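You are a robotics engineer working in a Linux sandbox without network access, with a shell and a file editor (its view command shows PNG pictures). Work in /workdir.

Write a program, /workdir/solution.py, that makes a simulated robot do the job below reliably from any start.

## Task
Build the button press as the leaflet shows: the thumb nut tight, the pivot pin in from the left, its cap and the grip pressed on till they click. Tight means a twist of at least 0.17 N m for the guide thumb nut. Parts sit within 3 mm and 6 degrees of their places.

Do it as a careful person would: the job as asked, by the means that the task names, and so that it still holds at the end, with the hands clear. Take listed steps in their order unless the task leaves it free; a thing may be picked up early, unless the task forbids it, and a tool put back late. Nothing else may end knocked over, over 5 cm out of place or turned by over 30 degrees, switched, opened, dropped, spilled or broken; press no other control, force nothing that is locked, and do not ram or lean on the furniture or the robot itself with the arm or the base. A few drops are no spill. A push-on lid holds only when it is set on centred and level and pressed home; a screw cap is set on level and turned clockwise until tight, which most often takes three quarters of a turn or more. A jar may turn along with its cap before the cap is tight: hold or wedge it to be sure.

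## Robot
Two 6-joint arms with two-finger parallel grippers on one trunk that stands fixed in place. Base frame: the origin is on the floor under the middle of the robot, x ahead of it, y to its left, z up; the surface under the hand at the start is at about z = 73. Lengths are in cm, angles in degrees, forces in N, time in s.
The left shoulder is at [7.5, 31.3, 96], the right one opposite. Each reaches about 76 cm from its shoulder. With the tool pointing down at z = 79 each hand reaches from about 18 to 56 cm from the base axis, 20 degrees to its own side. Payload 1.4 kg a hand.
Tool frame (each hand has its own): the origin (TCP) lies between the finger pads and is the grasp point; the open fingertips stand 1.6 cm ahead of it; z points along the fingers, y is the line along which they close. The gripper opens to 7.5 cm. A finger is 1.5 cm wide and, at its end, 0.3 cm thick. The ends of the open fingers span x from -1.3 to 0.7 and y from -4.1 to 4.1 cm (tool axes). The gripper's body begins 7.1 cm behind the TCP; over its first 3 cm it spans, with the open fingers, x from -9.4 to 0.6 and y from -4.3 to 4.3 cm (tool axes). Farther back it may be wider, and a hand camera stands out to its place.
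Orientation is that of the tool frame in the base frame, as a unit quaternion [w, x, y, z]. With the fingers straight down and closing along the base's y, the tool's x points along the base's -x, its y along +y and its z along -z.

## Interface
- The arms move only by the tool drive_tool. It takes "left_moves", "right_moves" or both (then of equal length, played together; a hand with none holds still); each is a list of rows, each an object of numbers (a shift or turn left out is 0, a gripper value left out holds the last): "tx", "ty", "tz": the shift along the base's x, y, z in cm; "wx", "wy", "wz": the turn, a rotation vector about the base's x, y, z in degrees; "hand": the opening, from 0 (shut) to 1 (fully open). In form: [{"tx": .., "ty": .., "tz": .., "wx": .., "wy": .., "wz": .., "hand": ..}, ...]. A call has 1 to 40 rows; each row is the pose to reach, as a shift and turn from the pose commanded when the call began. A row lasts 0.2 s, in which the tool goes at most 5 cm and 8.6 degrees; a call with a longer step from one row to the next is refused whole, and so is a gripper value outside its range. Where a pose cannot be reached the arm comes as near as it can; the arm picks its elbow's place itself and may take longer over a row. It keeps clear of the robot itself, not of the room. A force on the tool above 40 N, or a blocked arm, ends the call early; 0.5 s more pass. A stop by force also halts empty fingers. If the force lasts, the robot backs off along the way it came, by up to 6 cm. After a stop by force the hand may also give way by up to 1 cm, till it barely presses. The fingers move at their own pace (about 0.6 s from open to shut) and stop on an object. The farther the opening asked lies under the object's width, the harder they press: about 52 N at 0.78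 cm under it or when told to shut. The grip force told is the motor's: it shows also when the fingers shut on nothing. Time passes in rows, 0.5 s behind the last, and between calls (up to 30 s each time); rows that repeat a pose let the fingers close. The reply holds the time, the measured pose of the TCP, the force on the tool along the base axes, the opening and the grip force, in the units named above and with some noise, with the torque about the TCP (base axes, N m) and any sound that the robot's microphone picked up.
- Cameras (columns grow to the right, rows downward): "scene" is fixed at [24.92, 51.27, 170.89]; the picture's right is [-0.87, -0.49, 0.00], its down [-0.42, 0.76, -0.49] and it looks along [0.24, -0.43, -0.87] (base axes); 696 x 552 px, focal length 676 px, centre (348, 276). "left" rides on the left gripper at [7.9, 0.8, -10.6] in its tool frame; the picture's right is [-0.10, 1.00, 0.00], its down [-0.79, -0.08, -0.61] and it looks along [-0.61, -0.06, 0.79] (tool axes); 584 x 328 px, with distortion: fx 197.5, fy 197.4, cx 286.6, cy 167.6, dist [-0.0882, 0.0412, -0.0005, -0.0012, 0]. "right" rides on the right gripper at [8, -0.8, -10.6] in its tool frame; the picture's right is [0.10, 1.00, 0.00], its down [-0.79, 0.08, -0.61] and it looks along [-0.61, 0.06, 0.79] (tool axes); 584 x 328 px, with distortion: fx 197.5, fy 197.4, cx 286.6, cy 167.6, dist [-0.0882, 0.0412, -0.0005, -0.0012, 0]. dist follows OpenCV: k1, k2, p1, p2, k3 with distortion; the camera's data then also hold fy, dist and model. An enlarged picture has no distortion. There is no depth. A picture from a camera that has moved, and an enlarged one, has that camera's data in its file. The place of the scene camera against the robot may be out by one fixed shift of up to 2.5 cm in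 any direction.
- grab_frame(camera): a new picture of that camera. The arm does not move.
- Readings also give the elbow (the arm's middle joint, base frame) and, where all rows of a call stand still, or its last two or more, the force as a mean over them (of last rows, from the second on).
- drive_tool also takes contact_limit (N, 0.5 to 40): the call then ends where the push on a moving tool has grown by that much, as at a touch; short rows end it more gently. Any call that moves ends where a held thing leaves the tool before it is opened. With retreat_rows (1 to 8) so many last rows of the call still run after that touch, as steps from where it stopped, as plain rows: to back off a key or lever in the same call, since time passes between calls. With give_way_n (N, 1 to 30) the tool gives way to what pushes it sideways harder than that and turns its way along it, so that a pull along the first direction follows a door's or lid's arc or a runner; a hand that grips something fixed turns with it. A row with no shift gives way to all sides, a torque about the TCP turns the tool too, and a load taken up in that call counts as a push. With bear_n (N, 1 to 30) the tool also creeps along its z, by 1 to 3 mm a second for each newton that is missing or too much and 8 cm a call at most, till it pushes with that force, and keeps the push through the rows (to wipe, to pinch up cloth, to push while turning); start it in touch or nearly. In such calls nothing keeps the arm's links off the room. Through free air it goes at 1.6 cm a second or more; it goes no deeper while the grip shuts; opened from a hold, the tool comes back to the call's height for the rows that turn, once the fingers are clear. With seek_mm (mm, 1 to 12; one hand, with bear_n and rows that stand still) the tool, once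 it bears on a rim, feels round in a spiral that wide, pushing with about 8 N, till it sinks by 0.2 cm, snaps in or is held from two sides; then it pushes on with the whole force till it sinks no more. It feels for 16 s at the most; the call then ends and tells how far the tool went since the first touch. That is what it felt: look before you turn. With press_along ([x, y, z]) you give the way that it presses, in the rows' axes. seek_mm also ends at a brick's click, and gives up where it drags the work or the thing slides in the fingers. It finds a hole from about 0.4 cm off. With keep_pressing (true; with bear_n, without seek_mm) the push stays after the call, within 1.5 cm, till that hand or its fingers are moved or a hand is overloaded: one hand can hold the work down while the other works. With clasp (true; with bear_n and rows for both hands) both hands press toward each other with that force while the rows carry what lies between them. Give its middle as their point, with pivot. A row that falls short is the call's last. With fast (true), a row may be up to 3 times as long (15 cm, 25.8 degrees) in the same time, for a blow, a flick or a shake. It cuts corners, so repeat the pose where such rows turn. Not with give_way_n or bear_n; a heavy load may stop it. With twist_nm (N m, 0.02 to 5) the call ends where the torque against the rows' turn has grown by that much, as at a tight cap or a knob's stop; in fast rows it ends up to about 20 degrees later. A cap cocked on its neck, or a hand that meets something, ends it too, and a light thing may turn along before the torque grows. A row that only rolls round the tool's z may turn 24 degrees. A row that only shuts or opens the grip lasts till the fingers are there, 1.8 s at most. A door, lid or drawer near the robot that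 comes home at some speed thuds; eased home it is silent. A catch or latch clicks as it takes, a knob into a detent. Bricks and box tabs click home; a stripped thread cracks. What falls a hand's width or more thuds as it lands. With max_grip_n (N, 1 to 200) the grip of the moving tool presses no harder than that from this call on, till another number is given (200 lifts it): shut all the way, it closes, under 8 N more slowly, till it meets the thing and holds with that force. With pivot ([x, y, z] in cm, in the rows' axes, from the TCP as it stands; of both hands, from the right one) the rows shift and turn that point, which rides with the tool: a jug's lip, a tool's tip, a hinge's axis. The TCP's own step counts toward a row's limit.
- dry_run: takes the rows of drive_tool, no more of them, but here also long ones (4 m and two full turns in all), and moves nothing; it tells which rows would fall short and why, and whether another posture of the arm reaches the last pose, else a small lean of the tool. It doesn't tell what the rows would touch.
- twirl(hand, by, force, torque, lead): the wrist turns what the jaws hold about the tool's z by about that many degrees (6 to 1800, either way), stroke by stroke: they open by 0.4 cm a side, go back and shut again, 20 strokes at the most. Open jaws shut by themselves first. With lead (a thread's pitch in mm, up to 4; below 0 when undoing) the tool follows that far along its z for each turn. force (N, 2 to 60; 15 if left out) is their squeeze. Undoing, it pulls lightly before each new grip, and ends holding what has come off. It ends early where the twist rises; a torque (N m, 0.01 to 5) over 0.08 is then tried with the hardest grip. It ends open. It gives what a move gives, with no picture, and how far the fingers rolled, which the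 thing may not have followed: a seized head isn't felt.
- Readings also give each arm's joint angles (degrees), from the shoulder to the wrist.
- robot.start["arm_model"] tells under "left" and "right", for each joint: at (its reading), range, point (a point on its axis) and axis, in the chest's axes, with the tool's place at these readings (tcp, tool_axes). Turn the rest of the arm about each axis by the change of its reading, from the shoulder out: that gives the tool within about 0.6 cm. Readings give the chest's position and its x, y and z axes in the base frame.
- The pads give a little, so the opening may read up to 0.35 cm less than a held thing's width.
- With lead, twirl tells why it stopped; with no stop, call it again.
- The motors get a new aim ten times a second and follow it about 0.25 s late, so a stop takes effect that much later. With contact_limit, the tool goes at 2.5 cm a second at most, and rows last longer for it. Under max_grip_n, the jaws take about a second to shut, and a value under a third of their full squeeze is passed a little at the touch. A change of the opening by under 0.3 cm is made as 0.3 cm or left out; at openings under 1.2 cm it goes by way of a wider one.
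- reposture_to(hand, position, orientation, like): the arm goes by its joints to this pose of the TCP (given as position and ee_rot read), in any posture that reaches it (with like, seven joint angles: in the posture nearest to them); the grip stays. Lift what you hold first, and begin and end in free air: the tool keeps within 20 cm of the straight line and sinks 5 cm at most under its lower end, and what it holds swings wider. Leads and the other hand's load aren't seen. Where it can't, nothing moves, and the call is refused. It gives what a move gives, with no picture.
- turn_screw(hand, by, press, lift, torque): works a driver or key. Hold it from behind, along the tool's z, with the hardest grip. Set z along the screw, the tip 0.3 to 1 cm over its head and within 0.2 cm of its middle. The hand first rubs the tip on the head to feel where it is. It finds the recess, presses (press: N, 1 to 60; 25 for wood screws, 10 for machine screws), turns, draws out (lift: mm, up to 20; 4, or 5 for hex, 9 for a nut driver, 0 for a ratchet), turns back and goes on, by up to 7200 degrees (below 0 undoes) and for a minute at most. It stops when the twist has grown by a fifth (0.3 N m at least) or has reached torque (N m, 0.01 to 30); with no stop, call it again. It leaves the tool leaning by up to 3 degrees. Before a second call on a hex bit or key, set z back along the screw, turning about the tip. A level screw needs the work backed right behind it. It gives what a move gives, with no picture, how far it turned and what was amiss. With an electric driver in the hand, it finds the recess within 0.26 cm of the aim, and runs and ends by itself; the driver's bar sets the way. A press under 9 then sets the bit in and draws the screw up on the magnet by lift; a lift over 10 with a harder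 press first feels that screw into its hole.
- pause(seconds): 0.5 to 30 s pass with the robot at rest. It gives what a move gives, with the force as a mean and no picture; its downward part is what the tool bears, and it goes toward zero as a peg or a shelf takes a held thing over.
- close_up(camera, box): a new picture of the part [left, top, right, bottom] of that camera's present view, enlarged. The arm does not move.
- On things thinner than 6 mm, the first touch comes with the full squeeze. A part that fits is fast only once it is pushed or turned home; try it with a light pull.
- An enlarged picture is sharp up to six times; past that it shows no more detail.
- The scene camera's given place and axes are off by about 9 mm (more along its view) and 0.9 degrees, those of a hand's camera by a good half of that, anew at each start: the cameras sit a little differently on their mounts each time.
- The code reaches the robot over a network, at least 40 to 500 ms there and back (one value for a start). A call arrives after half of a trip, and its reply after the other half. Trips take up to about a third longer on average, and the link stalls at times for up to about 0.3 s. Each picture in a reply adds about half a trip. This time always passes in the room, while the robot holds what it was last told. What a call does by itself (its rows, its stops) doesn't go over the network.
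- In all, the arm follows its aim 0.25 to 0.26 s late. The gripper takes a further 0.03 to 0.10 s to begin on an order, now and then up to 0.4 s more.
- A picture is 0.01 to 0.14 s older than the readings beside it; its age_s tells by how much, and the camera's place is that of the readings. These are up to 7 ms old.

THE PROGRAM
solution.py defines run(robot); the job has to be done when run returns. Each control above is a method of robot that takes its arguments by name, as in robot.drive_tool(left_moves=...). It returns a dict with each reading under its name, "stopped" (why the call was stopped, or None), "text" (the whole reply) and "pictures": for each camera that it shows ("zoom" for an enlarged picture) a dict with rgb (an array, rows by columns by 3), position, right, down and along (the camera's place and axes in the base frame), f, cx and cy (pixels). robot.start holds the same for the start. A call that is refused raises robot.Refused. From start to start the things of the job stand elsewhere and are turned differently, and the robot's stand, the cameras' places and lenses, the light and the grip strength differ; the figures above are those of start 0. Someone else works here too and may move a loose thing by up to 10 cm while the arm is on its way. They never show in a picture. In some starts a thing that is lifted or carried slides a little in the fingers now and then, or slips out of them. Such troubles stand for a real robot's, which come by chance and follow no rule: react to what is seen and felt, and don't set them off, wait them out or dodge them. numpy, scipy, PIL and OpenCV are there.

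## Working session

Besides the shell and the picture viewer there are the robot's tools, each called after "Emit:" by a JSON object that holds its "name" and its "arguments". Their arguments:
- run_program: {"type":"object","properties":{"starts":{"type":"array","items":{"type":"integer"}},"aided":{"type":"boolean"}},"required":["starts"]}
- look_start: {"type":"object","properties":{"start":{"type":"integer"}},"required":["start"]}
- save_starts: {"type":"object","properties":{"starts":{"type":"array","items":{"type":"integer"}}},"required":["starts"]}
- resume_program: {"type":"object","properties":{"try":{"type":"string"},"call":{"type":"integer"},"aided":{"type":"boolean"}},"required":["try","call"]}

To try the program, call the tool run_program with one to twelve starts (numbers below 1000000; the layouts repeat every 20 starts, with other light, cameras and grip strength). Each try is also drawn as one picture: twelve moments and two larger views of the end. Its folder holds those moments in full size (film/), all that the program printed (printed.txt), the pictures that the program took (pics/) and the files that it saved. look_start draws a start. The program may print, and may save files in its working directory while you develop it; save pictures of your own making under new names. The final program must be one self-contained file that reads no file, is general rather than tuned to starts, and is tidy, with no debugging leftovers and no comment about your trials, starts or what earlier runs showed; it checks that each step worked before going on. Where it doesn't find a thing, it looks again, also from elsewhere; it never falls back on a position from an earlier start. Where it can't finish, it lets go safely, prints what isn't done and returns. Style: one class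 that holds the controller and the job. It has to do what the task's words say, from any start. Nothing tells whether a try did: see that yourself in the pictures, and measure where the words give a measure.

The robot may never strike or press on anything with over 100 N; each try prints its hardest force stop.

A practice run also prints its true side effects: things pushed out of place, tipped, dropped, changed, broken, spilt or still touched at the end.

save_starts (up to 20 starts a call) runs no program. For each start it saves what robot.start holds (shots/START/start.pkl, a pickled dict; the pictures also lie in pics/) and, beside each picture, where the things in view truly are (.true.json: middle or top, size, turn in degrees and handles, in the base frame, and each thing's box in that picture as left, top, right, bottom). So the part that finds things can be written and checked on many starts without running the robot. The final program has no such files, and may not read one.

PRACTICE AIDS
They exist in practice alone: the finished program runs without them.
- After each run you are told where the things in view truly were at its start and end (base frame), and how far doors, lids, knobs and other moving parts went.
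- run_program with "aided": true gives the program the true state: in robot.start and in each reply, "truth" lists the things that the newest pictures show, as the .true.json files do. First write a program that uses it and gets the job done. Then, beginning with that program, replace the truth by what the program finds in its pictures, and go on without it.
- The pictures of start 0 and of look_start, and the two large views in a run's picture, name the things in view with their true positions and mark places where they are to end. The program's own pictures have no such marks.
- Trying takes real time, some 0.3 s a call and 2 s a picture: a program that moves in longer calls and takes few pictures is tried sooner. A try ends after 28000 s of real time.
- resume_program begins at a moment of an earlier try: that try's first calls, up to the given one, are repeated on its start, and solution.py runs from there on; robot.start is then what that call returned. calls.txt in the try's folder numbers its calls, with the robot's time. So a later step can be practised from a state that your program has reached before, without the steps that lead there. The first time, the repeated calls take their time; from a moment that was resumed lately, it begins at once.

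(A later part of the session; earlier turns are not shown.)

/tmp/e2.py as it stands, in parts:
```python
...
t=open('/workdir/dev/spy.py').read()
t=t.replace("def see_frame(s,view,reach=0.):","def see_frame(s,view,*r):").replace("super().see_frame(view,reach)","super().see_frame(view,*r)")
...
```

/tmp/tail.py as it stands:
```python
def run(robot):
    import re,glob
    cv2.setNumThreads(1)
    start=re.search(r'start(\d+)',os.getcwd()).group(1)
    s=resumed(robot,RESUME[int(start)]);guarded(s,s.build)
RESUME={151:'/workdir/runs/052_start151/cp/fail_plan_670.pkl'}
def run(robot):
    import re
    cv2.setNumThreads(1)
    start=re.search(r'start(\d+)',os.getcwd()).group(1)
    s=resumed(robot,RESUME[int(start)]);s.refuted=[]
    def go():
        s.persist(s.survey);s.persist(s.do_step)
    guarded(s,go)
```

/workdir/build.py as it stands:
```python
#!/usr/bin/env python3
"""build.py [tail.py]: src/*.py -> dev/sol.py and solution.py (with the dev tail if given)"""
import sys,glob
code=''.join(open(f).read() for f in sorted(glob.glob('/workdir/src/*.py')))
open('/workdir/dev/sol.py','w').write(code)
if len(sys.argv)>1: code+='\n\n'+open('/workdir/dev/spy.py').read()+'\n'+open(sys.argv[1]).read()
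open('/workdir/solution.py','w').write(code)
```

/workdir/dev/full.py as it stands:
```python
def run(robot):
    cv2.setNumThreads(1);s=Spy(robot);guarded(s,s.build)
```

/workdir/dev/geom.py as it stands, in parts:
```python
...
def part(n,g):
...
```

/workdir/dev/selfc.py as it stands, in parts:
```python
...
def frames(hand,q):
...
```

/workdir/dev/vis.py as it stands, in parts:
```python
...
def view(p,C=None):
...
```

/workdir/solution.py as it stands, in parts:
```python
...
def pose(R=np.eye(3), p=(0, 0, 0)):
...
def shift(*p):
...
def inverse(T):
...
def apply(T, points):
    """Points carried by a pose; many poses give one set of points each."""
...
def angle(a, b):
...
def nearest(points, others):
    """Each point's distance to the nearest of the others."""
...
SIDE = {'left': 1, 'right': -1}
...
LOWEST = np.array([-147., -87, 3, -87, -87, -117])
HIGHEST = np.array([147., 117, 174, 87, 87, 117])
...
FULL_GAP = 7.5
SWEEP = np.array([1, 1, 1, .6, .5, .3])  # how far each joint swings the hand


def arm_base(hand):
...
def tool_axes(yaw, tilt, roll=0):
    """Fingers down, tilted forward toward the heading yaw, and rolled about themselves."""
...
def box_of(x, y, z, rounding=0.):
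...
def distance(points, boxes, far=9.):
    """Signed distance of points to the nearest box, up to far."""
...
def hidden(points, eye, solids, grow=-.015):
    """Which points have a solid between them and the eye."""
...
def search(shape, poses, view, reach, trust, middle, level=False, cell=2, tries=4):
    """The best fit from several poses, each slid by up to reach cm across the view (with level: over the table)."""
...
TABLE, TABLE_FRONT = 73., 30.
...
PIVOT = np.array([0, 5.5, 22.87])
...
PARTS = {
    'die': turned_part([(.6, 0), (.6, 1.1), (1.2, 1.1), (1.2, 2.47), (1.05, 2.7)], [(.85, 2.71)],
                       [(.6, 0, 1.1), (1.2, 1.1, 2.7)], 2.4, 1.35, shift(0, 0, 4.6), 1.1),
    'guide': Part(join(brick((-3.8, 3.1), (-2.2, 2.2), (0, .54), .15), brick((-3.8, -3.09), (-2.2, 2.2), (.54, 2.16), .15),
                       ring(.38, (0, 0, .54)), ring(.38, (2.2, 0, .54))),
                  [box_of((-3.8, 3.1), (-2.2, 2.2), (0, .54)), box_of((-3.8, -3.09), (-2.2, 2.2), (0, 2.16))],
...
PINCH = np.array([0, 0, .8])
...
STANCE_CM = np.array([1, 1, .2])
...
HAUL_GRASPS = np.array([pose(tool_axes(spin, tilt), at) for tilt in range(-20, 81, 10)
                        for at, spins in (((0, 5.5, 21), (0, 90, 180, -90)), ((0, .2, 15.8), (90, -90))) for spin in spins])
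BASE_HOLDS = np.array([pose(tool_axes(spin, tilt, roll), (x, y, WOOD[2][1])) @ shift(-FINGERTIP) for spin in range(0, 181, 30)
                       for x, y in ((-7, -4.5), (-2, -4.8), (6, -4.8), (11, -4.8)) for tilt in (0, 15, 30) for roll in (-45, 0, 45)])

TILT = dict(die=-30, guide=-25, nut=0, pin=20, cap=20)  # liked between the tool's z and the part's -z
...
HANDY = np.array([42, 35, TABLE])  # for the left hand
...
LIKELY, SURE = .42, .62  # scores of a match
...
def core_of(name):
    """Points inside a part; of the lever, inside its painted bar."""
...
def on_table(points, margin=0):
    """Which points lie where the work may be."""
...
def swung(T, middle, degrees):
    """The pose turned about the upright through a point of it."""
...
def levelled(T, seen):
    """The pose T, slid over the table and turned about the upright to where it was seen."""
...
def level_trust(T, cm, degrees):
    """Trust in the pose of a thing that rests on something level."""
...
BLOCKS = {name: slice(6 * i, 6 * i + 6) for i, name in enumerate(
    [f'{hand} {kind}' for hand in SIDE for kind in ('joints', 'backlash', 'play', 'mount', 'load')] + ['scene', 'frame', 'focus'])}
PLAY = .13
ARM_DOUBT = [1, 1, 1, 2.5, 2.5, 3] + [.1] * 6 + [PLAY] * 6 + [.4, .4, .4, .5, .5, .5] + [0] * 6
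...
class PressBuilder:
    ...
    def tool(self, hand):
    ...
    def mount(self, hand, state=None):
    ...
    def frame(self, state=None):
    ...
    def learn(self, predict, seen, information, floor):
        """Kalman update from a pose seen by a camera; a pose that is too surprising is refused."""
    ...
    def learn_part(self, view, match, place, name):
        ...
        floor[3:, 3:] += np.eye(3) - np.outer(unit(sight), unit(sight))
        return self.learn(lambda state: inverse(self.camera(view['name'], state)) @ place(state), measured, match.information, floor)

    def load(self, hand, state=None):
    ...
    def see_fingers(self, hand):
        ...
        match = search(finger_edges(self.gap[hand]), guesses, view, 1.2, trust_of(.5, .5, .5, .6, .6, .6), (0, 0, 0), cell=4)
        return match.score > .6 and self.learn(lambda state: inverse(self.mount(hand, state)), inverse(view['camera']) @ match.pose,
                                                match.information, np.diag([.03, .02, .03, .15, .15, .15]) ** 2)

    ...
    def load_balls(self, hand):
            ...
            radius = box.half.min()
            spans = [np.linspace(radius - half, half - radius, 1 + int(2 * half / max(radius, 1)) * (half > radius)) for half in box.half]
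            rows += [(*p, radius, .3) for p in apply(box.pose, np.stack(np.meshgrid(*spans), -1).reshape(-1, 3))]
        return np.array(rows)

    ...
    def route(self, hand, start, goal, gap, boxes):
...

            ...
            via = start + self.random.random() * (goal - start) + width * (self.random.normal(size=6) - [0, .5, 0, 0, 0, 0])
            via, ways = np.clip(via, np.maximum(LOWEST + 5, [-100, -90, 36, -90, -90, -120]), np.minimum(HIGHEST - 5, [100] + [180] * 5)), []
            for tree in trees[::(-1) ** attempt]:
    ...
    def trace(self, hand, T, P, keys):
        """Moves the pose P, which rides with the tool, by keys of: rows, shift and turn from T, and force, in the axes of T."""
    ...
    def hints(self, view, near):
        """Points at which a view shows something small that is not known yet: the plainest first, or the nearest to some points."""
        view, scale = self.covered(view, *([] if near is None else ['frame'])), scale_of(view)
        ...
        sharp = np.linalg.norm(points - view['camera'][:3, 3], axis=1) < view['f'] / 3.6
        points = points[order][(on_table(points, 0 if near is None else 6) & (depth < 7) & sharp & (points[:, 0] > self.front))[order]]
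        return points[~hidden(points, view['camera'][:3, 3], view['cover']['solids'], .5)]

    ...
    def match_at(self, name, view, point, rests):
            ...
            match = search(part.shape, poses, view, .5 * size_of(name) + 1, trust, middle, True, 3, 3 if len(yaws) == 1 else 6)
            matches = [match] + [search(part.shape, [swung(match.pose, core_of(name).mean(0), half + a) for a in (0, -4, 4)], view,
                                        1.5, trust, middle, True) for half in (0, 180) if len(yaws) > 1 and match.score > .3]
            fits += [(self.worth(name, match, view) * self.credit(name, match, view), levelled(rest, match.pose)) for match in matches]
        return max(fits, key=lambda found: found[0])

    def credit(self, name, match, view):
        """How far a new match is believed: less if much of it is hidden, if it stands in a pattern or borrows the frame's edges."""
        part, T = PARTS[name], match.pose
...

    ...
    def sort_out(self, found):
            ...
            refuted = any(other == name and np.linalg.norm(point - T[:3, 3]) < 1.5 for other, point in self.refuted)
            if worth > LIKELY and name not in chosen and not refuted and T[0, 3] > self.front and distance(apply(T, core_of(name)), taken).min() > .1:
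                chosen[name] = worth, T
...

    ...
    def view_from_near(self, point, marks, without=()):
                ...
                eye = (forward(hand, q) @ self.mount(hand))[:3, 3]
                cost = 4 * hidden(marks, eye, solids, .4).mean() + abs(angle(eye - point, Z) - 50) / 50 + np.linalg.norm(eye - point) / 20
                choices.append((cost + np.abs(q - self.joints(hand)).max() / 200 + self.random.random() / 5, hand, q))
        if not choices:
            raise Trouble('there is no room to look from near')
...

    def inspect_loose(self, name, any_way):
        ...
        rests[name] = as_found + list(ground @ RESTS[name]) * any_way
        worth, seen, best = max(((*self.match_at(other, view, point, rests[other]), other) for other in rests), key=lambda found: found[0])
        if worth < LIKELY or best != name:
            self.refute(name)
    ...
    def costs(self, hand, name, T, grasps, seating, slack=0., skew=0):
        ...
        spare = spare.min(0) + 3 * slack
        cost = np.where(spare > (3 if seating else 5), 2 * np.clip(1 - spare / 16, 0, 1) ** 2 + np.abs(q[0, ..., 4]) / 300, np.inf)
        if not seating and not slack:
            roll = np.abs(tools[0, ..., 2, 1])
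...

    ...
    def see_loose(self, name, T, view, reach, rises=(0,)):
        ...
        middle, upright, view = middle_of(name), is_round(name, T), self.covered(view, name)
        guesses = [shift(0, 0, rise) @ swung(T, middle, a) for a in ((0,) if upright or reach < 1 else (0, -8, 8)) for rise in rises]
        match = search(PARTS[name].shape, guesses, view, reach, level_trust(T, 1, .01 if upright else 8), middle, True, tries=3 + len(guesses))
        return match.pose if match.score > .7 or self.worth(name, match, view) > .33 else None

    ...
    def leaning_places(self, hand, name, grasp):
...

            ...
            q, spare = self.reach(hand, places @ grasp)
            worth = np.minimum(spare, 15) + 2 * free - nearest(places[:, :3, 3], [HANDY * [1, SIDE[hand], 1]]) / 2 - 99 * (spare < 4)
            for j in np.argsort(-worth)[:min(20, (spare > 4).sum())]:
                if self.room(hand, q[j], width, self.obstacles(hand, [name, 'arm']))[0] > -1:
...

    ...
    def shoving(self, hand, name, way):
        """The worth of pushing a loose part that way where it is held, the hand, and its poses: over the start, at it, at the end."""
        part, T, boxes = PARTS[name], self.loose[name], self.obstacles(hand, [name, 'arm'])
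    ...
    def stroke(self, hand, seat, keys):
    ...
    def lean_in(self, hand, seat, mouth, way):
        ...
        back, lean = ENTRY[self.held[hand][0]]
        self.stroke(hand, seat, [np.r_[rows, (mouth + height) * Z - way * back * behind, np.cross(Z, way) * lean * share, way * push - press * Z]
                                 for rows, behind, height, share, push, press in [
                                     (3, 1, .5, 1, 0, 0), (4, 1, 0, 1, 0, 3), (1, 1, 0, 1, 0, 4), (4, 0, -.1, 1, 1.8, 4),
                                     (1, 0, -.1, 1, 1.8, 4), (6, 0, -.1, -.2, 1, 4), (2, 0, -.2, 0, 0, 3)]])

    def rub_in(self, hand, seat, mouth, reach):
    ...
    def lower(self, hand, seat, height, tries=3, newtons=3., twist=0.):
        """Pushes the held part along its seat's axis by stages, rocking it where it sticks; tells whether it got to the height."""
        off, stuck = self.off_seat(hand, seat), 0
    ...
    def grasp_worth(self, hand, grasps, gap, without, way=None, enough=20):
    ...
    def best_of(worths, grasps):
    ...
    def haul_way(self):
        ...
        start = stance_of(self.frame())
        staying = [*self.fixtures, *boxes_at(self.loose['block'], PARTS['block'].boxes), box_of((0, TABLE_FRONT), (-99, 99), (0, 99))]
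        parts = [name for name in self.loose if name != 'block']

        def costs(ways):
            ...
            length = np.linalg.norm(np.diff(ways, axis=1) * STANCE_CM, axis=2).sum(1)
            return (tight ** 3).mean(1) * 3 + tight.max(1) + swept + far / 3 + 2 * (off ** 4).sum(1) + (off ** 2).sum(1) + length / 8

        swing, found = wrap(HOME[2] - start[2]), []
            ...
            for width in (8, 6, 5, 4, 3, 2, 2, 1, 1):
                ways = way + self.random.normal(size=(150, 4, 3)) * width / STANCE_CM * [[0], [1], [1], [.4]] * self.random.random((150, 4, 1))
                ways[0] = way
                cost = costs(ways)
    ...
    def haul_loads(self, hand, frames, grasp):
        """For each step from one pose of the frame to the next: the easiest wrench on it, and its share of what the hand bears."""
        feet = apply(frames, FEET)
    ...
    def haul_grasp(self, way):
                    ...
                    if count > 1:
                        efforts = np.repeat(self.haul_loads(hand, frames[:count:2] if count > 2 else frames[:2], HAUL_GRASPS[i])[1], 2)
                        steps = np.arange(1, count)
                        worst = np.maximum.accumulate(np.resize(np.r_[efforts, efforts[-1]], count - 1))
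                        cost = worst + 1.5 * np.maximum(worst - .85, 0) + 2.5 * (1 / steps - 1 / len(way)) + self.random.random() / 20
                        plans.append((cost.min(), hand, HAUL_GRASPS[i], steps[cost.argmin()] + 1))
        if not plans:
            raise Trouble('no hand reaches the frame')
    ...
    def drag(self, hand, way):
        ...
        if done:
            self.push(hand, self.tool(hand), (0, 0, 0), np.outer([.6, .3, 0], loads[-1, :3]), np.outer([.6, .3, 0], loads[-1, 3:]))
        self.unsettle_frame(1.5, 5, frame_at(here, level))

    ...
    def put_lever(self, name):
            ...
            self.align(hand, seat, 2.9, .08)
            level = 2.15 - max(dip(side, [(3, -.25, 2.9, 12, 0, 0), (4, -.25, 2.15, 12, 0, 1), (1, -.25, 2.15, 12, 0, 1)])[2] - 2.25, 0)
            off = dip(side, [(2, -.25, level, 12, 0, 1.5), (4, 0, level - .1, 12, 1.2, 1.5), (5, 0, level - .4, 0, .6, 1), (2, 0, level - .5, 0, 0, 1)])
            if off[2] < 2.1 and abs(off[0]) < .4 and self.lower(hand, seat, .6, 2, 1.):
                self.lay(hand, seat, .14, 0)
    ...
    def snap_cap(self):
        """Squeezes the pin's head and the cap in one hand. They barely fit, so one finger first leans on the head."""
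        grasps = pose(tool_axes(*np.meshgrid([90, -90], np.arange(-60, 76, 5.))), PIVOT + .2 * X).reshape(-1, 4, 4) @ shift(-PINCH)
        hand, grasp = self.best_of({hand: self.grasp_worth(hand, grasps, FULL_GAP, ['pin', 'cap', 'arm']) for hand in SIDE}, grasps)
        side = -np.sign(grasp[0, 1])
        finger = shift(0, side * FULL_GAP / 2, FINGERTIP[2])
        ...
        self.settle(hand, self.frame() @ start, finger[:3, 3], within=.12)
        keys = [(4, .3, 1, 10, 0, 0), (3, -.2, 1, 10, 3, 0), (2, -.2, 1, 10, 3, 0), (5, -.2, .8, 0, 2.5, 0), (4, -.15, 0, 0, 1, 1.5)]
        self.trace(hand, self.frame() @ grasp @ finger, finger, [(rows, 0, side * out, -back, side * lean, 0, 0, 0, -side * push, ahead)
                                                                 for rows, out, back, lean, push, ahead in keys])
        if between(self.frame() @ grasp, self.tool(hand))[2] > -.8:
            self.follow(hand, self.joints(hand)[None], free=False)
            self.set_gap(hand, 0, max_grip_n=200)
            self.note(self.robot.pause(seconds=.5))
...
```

```bash
cd /workdir; python - <<'E'
import sys
sys.path.insert(0,'/workdir/dev'); from ed import *
S=[
("""                       for x, y in ((-7, -4.5), (-2, -4.8), (6, -4.8), (11, -4.8)) for tilt in (0, 15, 30) for roll in (-45, 0, 45)])""",
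"""                       for x, y in ((-7, -4.5), (-2, -4.8), (6, -4.8), (11, -4.8))
                       for tilt in (0, 15, 30) for roll in (-45, 0, 45)])"""),
("""    [f'{hand} {kind}' for hand in SIDE for kind in ('joints', 'backlash', 'play', 'mount', 'load')] + ['scene', 'frame', 'focus'])}""",
"""    [f'{hand} {kind}' for hand in SIDE for kind in ('joints', 'backlash', 'play', 'mount', 'load')]
    + ['scene', 'frame', 'focus'])}"""),
("""place(state), measured, match.information, floor)""","""place(state), measured,
                          match.information, floor)"""),
("""        return match.score > .6 and self.learn(lambda state: inverse(self.mount(hand, state)), inverse(view['camera']) @ match.pose,
                                                match.information, np.diag([.03, .02, .03, .15, .15, .15]) ** 2)""",
"""        measured, floor = inverse(view['camera']) @ match.pose, np.diag([.03, .02, .03, .15, .15, .15]) ** 2
        return match.score > .6 and self.learn(lambda state: inverse(self.mount(hand, state)), measured, match.information, floor)"""),
("""* (half > radius)) for half in box.half]""","""* (half > radius))
                     for half in box.half]"""),
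("""            via, ways = np.clip(via, np.maximum(LOWEST + 5, [-100, -90, 36, -90, -90, -120]), np.minimum(HIGHEST - 5, [100] + [180] * 5)), []""",
"""            via, ways = np.clip(via, *ROAMING), []"""),
("""SWEEP = np.array([1, 1, 1, .6, .5, .3])  # how far each joint swings the hand
""","""SWEEP = np.array([1, 1, 1, .6, .5, .3])  # how far each joint swings the hand
ROAMING = np.array([[-100., -82, 36, -82, -82, -112], [100, 112, 169, 82, 82, 112]])  # where detours are sought
"""),
('''"""Points at which a view shows something small that is not known yet: the plainest first, or the nearest to some points."""''',
 '''"""Points at which a view shows something small and unknown: the plainest first, or the nearest to some points."""'''),
("""        points = points[order][(on_table(points, 0 if near is None else 6) & (depth < 7) & sharp & (points[:, 0] > self.front))[order]]
""","""        likely = on_table(points, 0 if near is None else 6) & (depth < 7) & sharp & (points[:, 0] > self.front)
        points = points[order][likely[order]]
"""),
("""            matches = [match] + [search(part.shape, [swung(match.pose, core_of(name).mean(0), half + a) for a in (0, -4, 4)], view,
                                        1.5, trust, middle, True) for half in (0, 180) if len(yaws) > 1 and match.score > .3]
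""","""            swings = [[swung(match.pose, core_of(name).mean(0), half + a) for a in (0, -4, 4)]
                      for half in (0, 180) if len(yaws) > 1 and match.score > .3]
            matches = [match] + [search(part.shape, swing, view, 1.5, trust, middle, True) for swing in swings]
"""),
("""levelled(rest, match.pose)) for match in matches]""","""levelled(rest, match.pose))
                     for match in matches]"""),
('''"""How far a new match is believed: less if much of it is hidden, if it stands in a pattern or borrows the frame's edges."""''',
 '''"""How far a new match is believed: less if it is much hidden, stands in a pattern or borrows the frame's edges."""'''),
("""            if worth > LIKELY and name not in chosen and not refuted and T[0, 3] > self.front and distance(apply(T, core_of(name)), taken).min() > .1:""",
"""            if (worth > LIKELY and name not in chosen and not refuted and T[0, 3] > self.front
                    and distance(apply(T, core_of(name)), taken).min() > .1):"""),
("""                cost = 4 * hidden(marks, eye, solids, .4).mean() + abs(angle(eye - point, Z) - 50) / 50 + np.linalg.norm(eye - point) / 20
""","""                cost = 4 * hidden(marks, eye, solids, .4).mean() + abs(angle(eye - point, Z) - 50) / 50
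                cost += np.linalg.norm(eye - point) / 20
"""),
("""other) for other in rests), key=lambda found: found[0])""","""other) for other in rests),
                                key=lambda found: found[0])"""),
("""        cost = np.where(spare > (3 if seating else 5), 2 * np.clip(1 - spare / 16, 0, 1) ** 2 + np.abs(q[0, ..., 4]) / 300, np.inf)
""","""        cost = 2 * np.clip(1 - spare / 16, 0, 1) ** 2 + np.abs(q[0, ..., 4]) / 300
        cost = np.where(spare > (3 if seating else 5), cost, np.inf)
"""),
("""        guesses = [shift(0, 0, rise) @ swung(T, middle, a) for a in ((0,) if upright or reach < 1 else (0, -8, 8)) for rise in rises]
        match = search(PARTS[name].shape, guesses, view, reach, level_trust(T, 1, .01 if upright else 8), middle, True, tries=3 + len(guesses))
""","""        swings, trust = (0,) if upright or reach < 1 else (0, -8, 8), level_trust(T, 1, .01 if upright else 8)
        guesses = [shift(0, 0, rise) @ swung(T, middle, a) for a in swings for rise in rises]
        match = search(PARTS[name].shape, guesses, view, reach, trust, middle, True, tries=3 + len(guesses))
"""),
("""            worth = np.minimum(spare, 15) + 2 * free - nearest(places[:, :3, 3], [HANDY * [1, SIDE[hand], 1]]) / 2 - 99 * (spare < 4)
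""","""            away = nearest(places[:, :3, 3], [HANDY * [1, SIDE[hand], 1]])
            worth = np.minimum(spare, 15) + 2 * free - away / 2 - 99 * (spare < 4)
"""),
('''"""The worth of pushing a loose part that way where it is held, the hand, and its poses: over the start, at it, at the end."""''',
 '''"""The worth of pushing a loose part that way, the hand, and its poses: over the start, at it and at the end."""'''),
("""        self.stroke(hand, seat, [np.r_[rows, (mouth + height) * Z - way * back * behind, np.cross(Z, way) * lean * share, way * push - press * Z]
                                 for rows, behind, height, share, push, press in [
                                     (3, 1, .5, 1, 0, 0), (4, 1, 0, 1, 0, 3), (1, 1, 0, 1, 0, 4), (4, 0, -.1, 1, 1.8, 4),
                                     (1, 0, -.1, 1, 1.8, 4), (6, 0, -.1, -.2, 1, 4), (2, 0, -.2, 0, 0, 3)]])
""","""        keys = [(3, 1, .5, 1, 0, 0), (4, 1, 0, 1, 0, 3), (1, 1, 0, 1, 0, 4), (4, 0, -.1, 1, 1.8, 4),
                (1, 0, -.1, 1, 1.8, 4), (6, 0, -.1, -.2, 1, 4), (2, 0, -.2, 0, 0, 3)]
        self.stroke(hand, seat, [np.r_[rows, (mouth + height) * Z - way * back * behind, np.cross(Z, way) * lean * share,
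                                       way * push - press * Z] for rows, behind, height, share, push, press in keys])
"""),
('''"""Pushes the held part along its seat's axis by stages, rocking it where it sticks; tells whether it got to the height."""''',
 '''"""Pushes the held part along its seat's axis to a height, rocking it where it sticks; tells whether it got there."""'''),
("""PARTS['block'].boxes), box_of((0, TABLE_FRONT), (-99, 99), (0, 99))]""","""PARTS['block'].boxes),
                   box_of((0, TABLE_FRONT), (-99, 99), (0, 99))]"""),
("""            return (tight ** 3).mean(1) * 3 + tight.max(1) + swept + far / 3 + 2 * (off ** 4).sum(1) + (off ** 2).sum(1) + length / 8
""","""            return (tight ** 3).mean(1) * 3 + tight.max(1) + swept + far / 3 + (2 * off ** 4 + off ** 2).sum(1) + length / 8
"""),
("""                ways = way + self.random.normal(size=(150, 4, 3)) * width / STANCE_CM * [[0], [1], [1], [.4]] * self.random.random((150, 4, 1))
""","""                steps = self.random.normal(size=(150, 4, 3)) * self.random.random((150, 4, 1))
                ways = way + steps * width / STANCE_CM * [[0], [1], [1], [.4]]
"""),
('''"""For each step from one pose of the frame to the next: the easiest wrench on it, and its share of what the hand bears."""''',
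 '''"""For each step between poses of the frame: the easiest wrench on it, and its share of what the hand bears."""'''),
("""                        efforts = np.repeat(self.haul_loads(hand, frames[:count:2] if count > 2 else frames[:2], HAUL_GRASPS[i])[1], 2)
                        steps = np.arange(1, count)
""","""                        some, steps = frames[:count:2] if count > 2 else frames[:2], np.arange(1, count)
                        efforts = np.repeat(self.haul_loads(hand, some, HAUL_GRASPS[i])[1], 2)
"""),
("""                        cost = worst + 1.5 * np.maximum(worst - .85, 0) + 2.5 * (1 / steps - 1 / len(way)) + self.random.random() / 20
""","""                        cost = worst + 1.5 * np.maximum(worst - .85, 0) + 2.5 * (1 / steps - 1 / len(way))
                        cost += self.random.random() / 20
"""),
("""            self.push(hand, self.tool(hand), (0, 0, 0), np.outer([.6, .3, 0], loads[-1, :3]), np.outer([.6, .3, 0], loads[-1, 3:]))
""","""            easing = np.outer([.6, .3, 0], loads[-1])
            self.push(hand, self.tool(hand), (0, 0, 0), easing[:, :3], easing[:, 3:])
"""),
("""            level = 2.15 - max(dip(side, [(3, -.25, 2.9, 12, 0, 0), (4, -.25, 2.15, 12, 0, 1), (1, -.25, 2.15, 12, 0, 1)])[2] - 2.25, 0)
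            off = dip(side, [(2, -.25, level, 12, 0, 1.5), (4, 0, level - .1, 12, 1.2, 1.5), (5, 0, level - .4, 0, .6, 1), (2, 0, level - .5, 0, 0, 1)])
""","""            off = dip(side, [(3, -.25, 2.9, 12, 0, 0), (4, -.25, 2.15, 12, 0, 1), (1, -.25, 2.15, 12, 0, 1)])
            level = 2.15 - max(off[2] - 2.25, 0)
            off = dip(side, [(2, -.25, level, 12, 0, 1.5), (4, 0, level - .1, 12, 1.2, 1.5),
                             (5, 0, level - .4, 0, .6, 1), (2, 0, level - .5, 0, 0, 1)])
"""),
("""        grasps = pose(tool_axes(*np.meshgrid([90, -90], np.arange(-60, 76, 5.))), PIVOT + .2 * X).reshape(-1, 4, 4) @ shift(-PINCH)
        hand, grasp = self.best_of({hand: self.grasp_worth(hand, grasps, FULL_GAP, ['pin', 'cap', 'arm']) for hand in SIDE}, grasps)
""","""        turns = tool_axes(*np.meshgrid([90, -90], np.arange(-60, 76, 5.))).reshape(-1, 3, 3)
        grasps = pose(turns, PIVOT + .2 * X) @ shift(-PINCH)
        worths = {hand: self.grasp_worth(hand, grasps, FULL_GAP, ['pin', 'cap', 'arm']) for hand in SIDE}
        hand, grasp = self.best_of(worths, grasps)
"""),
("""        keys = [(4, .3, 1, 10, 0, 0), (3, -.2, 1, 10, 3, 0), (2, -.2, 1, 10, 3, 0), (5, -.2, .8, 0, 2.5, 0), (4, -.15, 0, 0, 1, 1.5)]
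        self.trace(hand, self.frame() @ grasp @ finger, finger, [(rows, 0, side * out, -back, side * lean, 0, 0, 0, -side * push, ahead)
                                                                 for rows, out, back, lean, push, ahead in keys])
""","""        keys = [(4, .3, 1, 10, 0, 0), (3, -.2, 1, 10, 3, 0), (2, -.2, 1, 10, 3, 0),
                (5, -.2, .8, 0, 2.5, 0), (4, -.15, 0, 0, 1, 1.5)]
        self.trace(hand, self.frame() @ grasp @ finger, finger,
                   [(rows, 0, side * out, -back, side * lean, 0, 0, 0, -side * push, ahead)
                    for rows, out, back, lean, push, ahead in keys])
"""),
]
for a,b in S: sub(a,b)
E
python build.py; awk 'length>130{print FILENAME":"FNR": "$0}' src/*.py; cat > /tmp/lint.py <<'E'
import ast,sys,re,builtins
src=open('/workdir/solution.py').read();t=ast.parse(src)
names=[n.name for n in ast.walk(t) if isinstance(n,(ast.FunctionDef,ast.ClassDef))]
names+=[x.id for n in t.body if isinstance(n,ast.Assign) for tg in n.targets for x in ast.walk(tg) if isinstance(x,ast.Name)]
names+=[a.asname or a.name for n in t.body if isinstance(n,(ast.Import,ast.ImportFrom)) for a in n.names]
print('unused',[n for n in set(names) if len(re.findall(r'\b'+n+r'\b',src))<2])
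import symtable
g={s.get_name() for s in symtable.symtable(src,'s','exec').get_symbols() if s.is_assigned() or s.is_imported() or s.is_namespace()}|set(dir(builtins))
def walk(tb):
    for s in tb.get_symbols():
        if s.is_global() and s.is_referenced() and s.get_name() not in g: print('undefined',tb.get_name(),s.get_name())
        if tb.get_type()=='function' and s.is_local() and not s.is_referenced() and not s.is_parameter() and s.get_name()!='_' and not any(s.get_name() in [x.get_name() for x in c.get_symbols()] for c in tb.get_children()): print('unused local',tb.get_name(),s.get_name())
    for c in tb.get_children(): walk(c)
walk(symtable.symtable(src,'s','exec'))
attrs=set(re.findall(r'self\.(\w+)',src));defs=set(names)|set(re.findall(r'self\.(\w+)(?=[^\n]*=)',src))
print('attrs',attrs-defs)
E
python /tmp/lint.py
```

```text
unused ['__init__']
unused local arm_balls shoulder
unused local arm_balls cuff
unused local arm_balls crook
unused local lathe inset
unused local lathe slope
unused local make_view total
unused local frame_shape far
unused local finger_shape tip
unused local finger_shape knee
unused local finger_shape root
unused local finger_shape side
unused local finger_edges lines
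unused local corners_of signs
unused local core_of steps
unused local see_frame eye
unused local load_balls radius
unused local advance gain
unused local paced marks
unused local trace marks
unused local see_surroundings edge
unused local match_at half
unused local identify shown
unused local identify ground
unused local missing known
unused local spots grid
unused local plan axes
unused local lean_in back
unused local lean_in lean
unused local lay aim
unused local haul_way marks
unused local put_grip aim
attrs set()
```

```bash
cd /workdir; ls; python build.py dev/full.py; wc -l solution.py; cp -r src /tmp/src_060; python /tmp/lint.py | head -20; df -h /workdir | tail -1
```

```text
build.py
dev
pics
res.sh
runs
shots
solution.py
src
start0
3182 solution.py
unused ['resumed', '__getattr__', 'LAST']
unused local arm_balls shoulder
unused local arm_balls cuff
unused local arm_balls crook
unused local lathe inset
unused local lathe slope
unused local make_view total
unused local frame_shape far
unused local finger_shape tip
unused local finger_shape knee
unused local finger_shape root
unused local finger_shape side
unused local finger_edges lines
unused local corners_of signs
unused local core_of steps
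unused local see_frame eye
unused local load_balls radius
unused local advance gain
unused local paced marks
unused local trace marks
/dev/vda        252G   41G   41G  51% /
```

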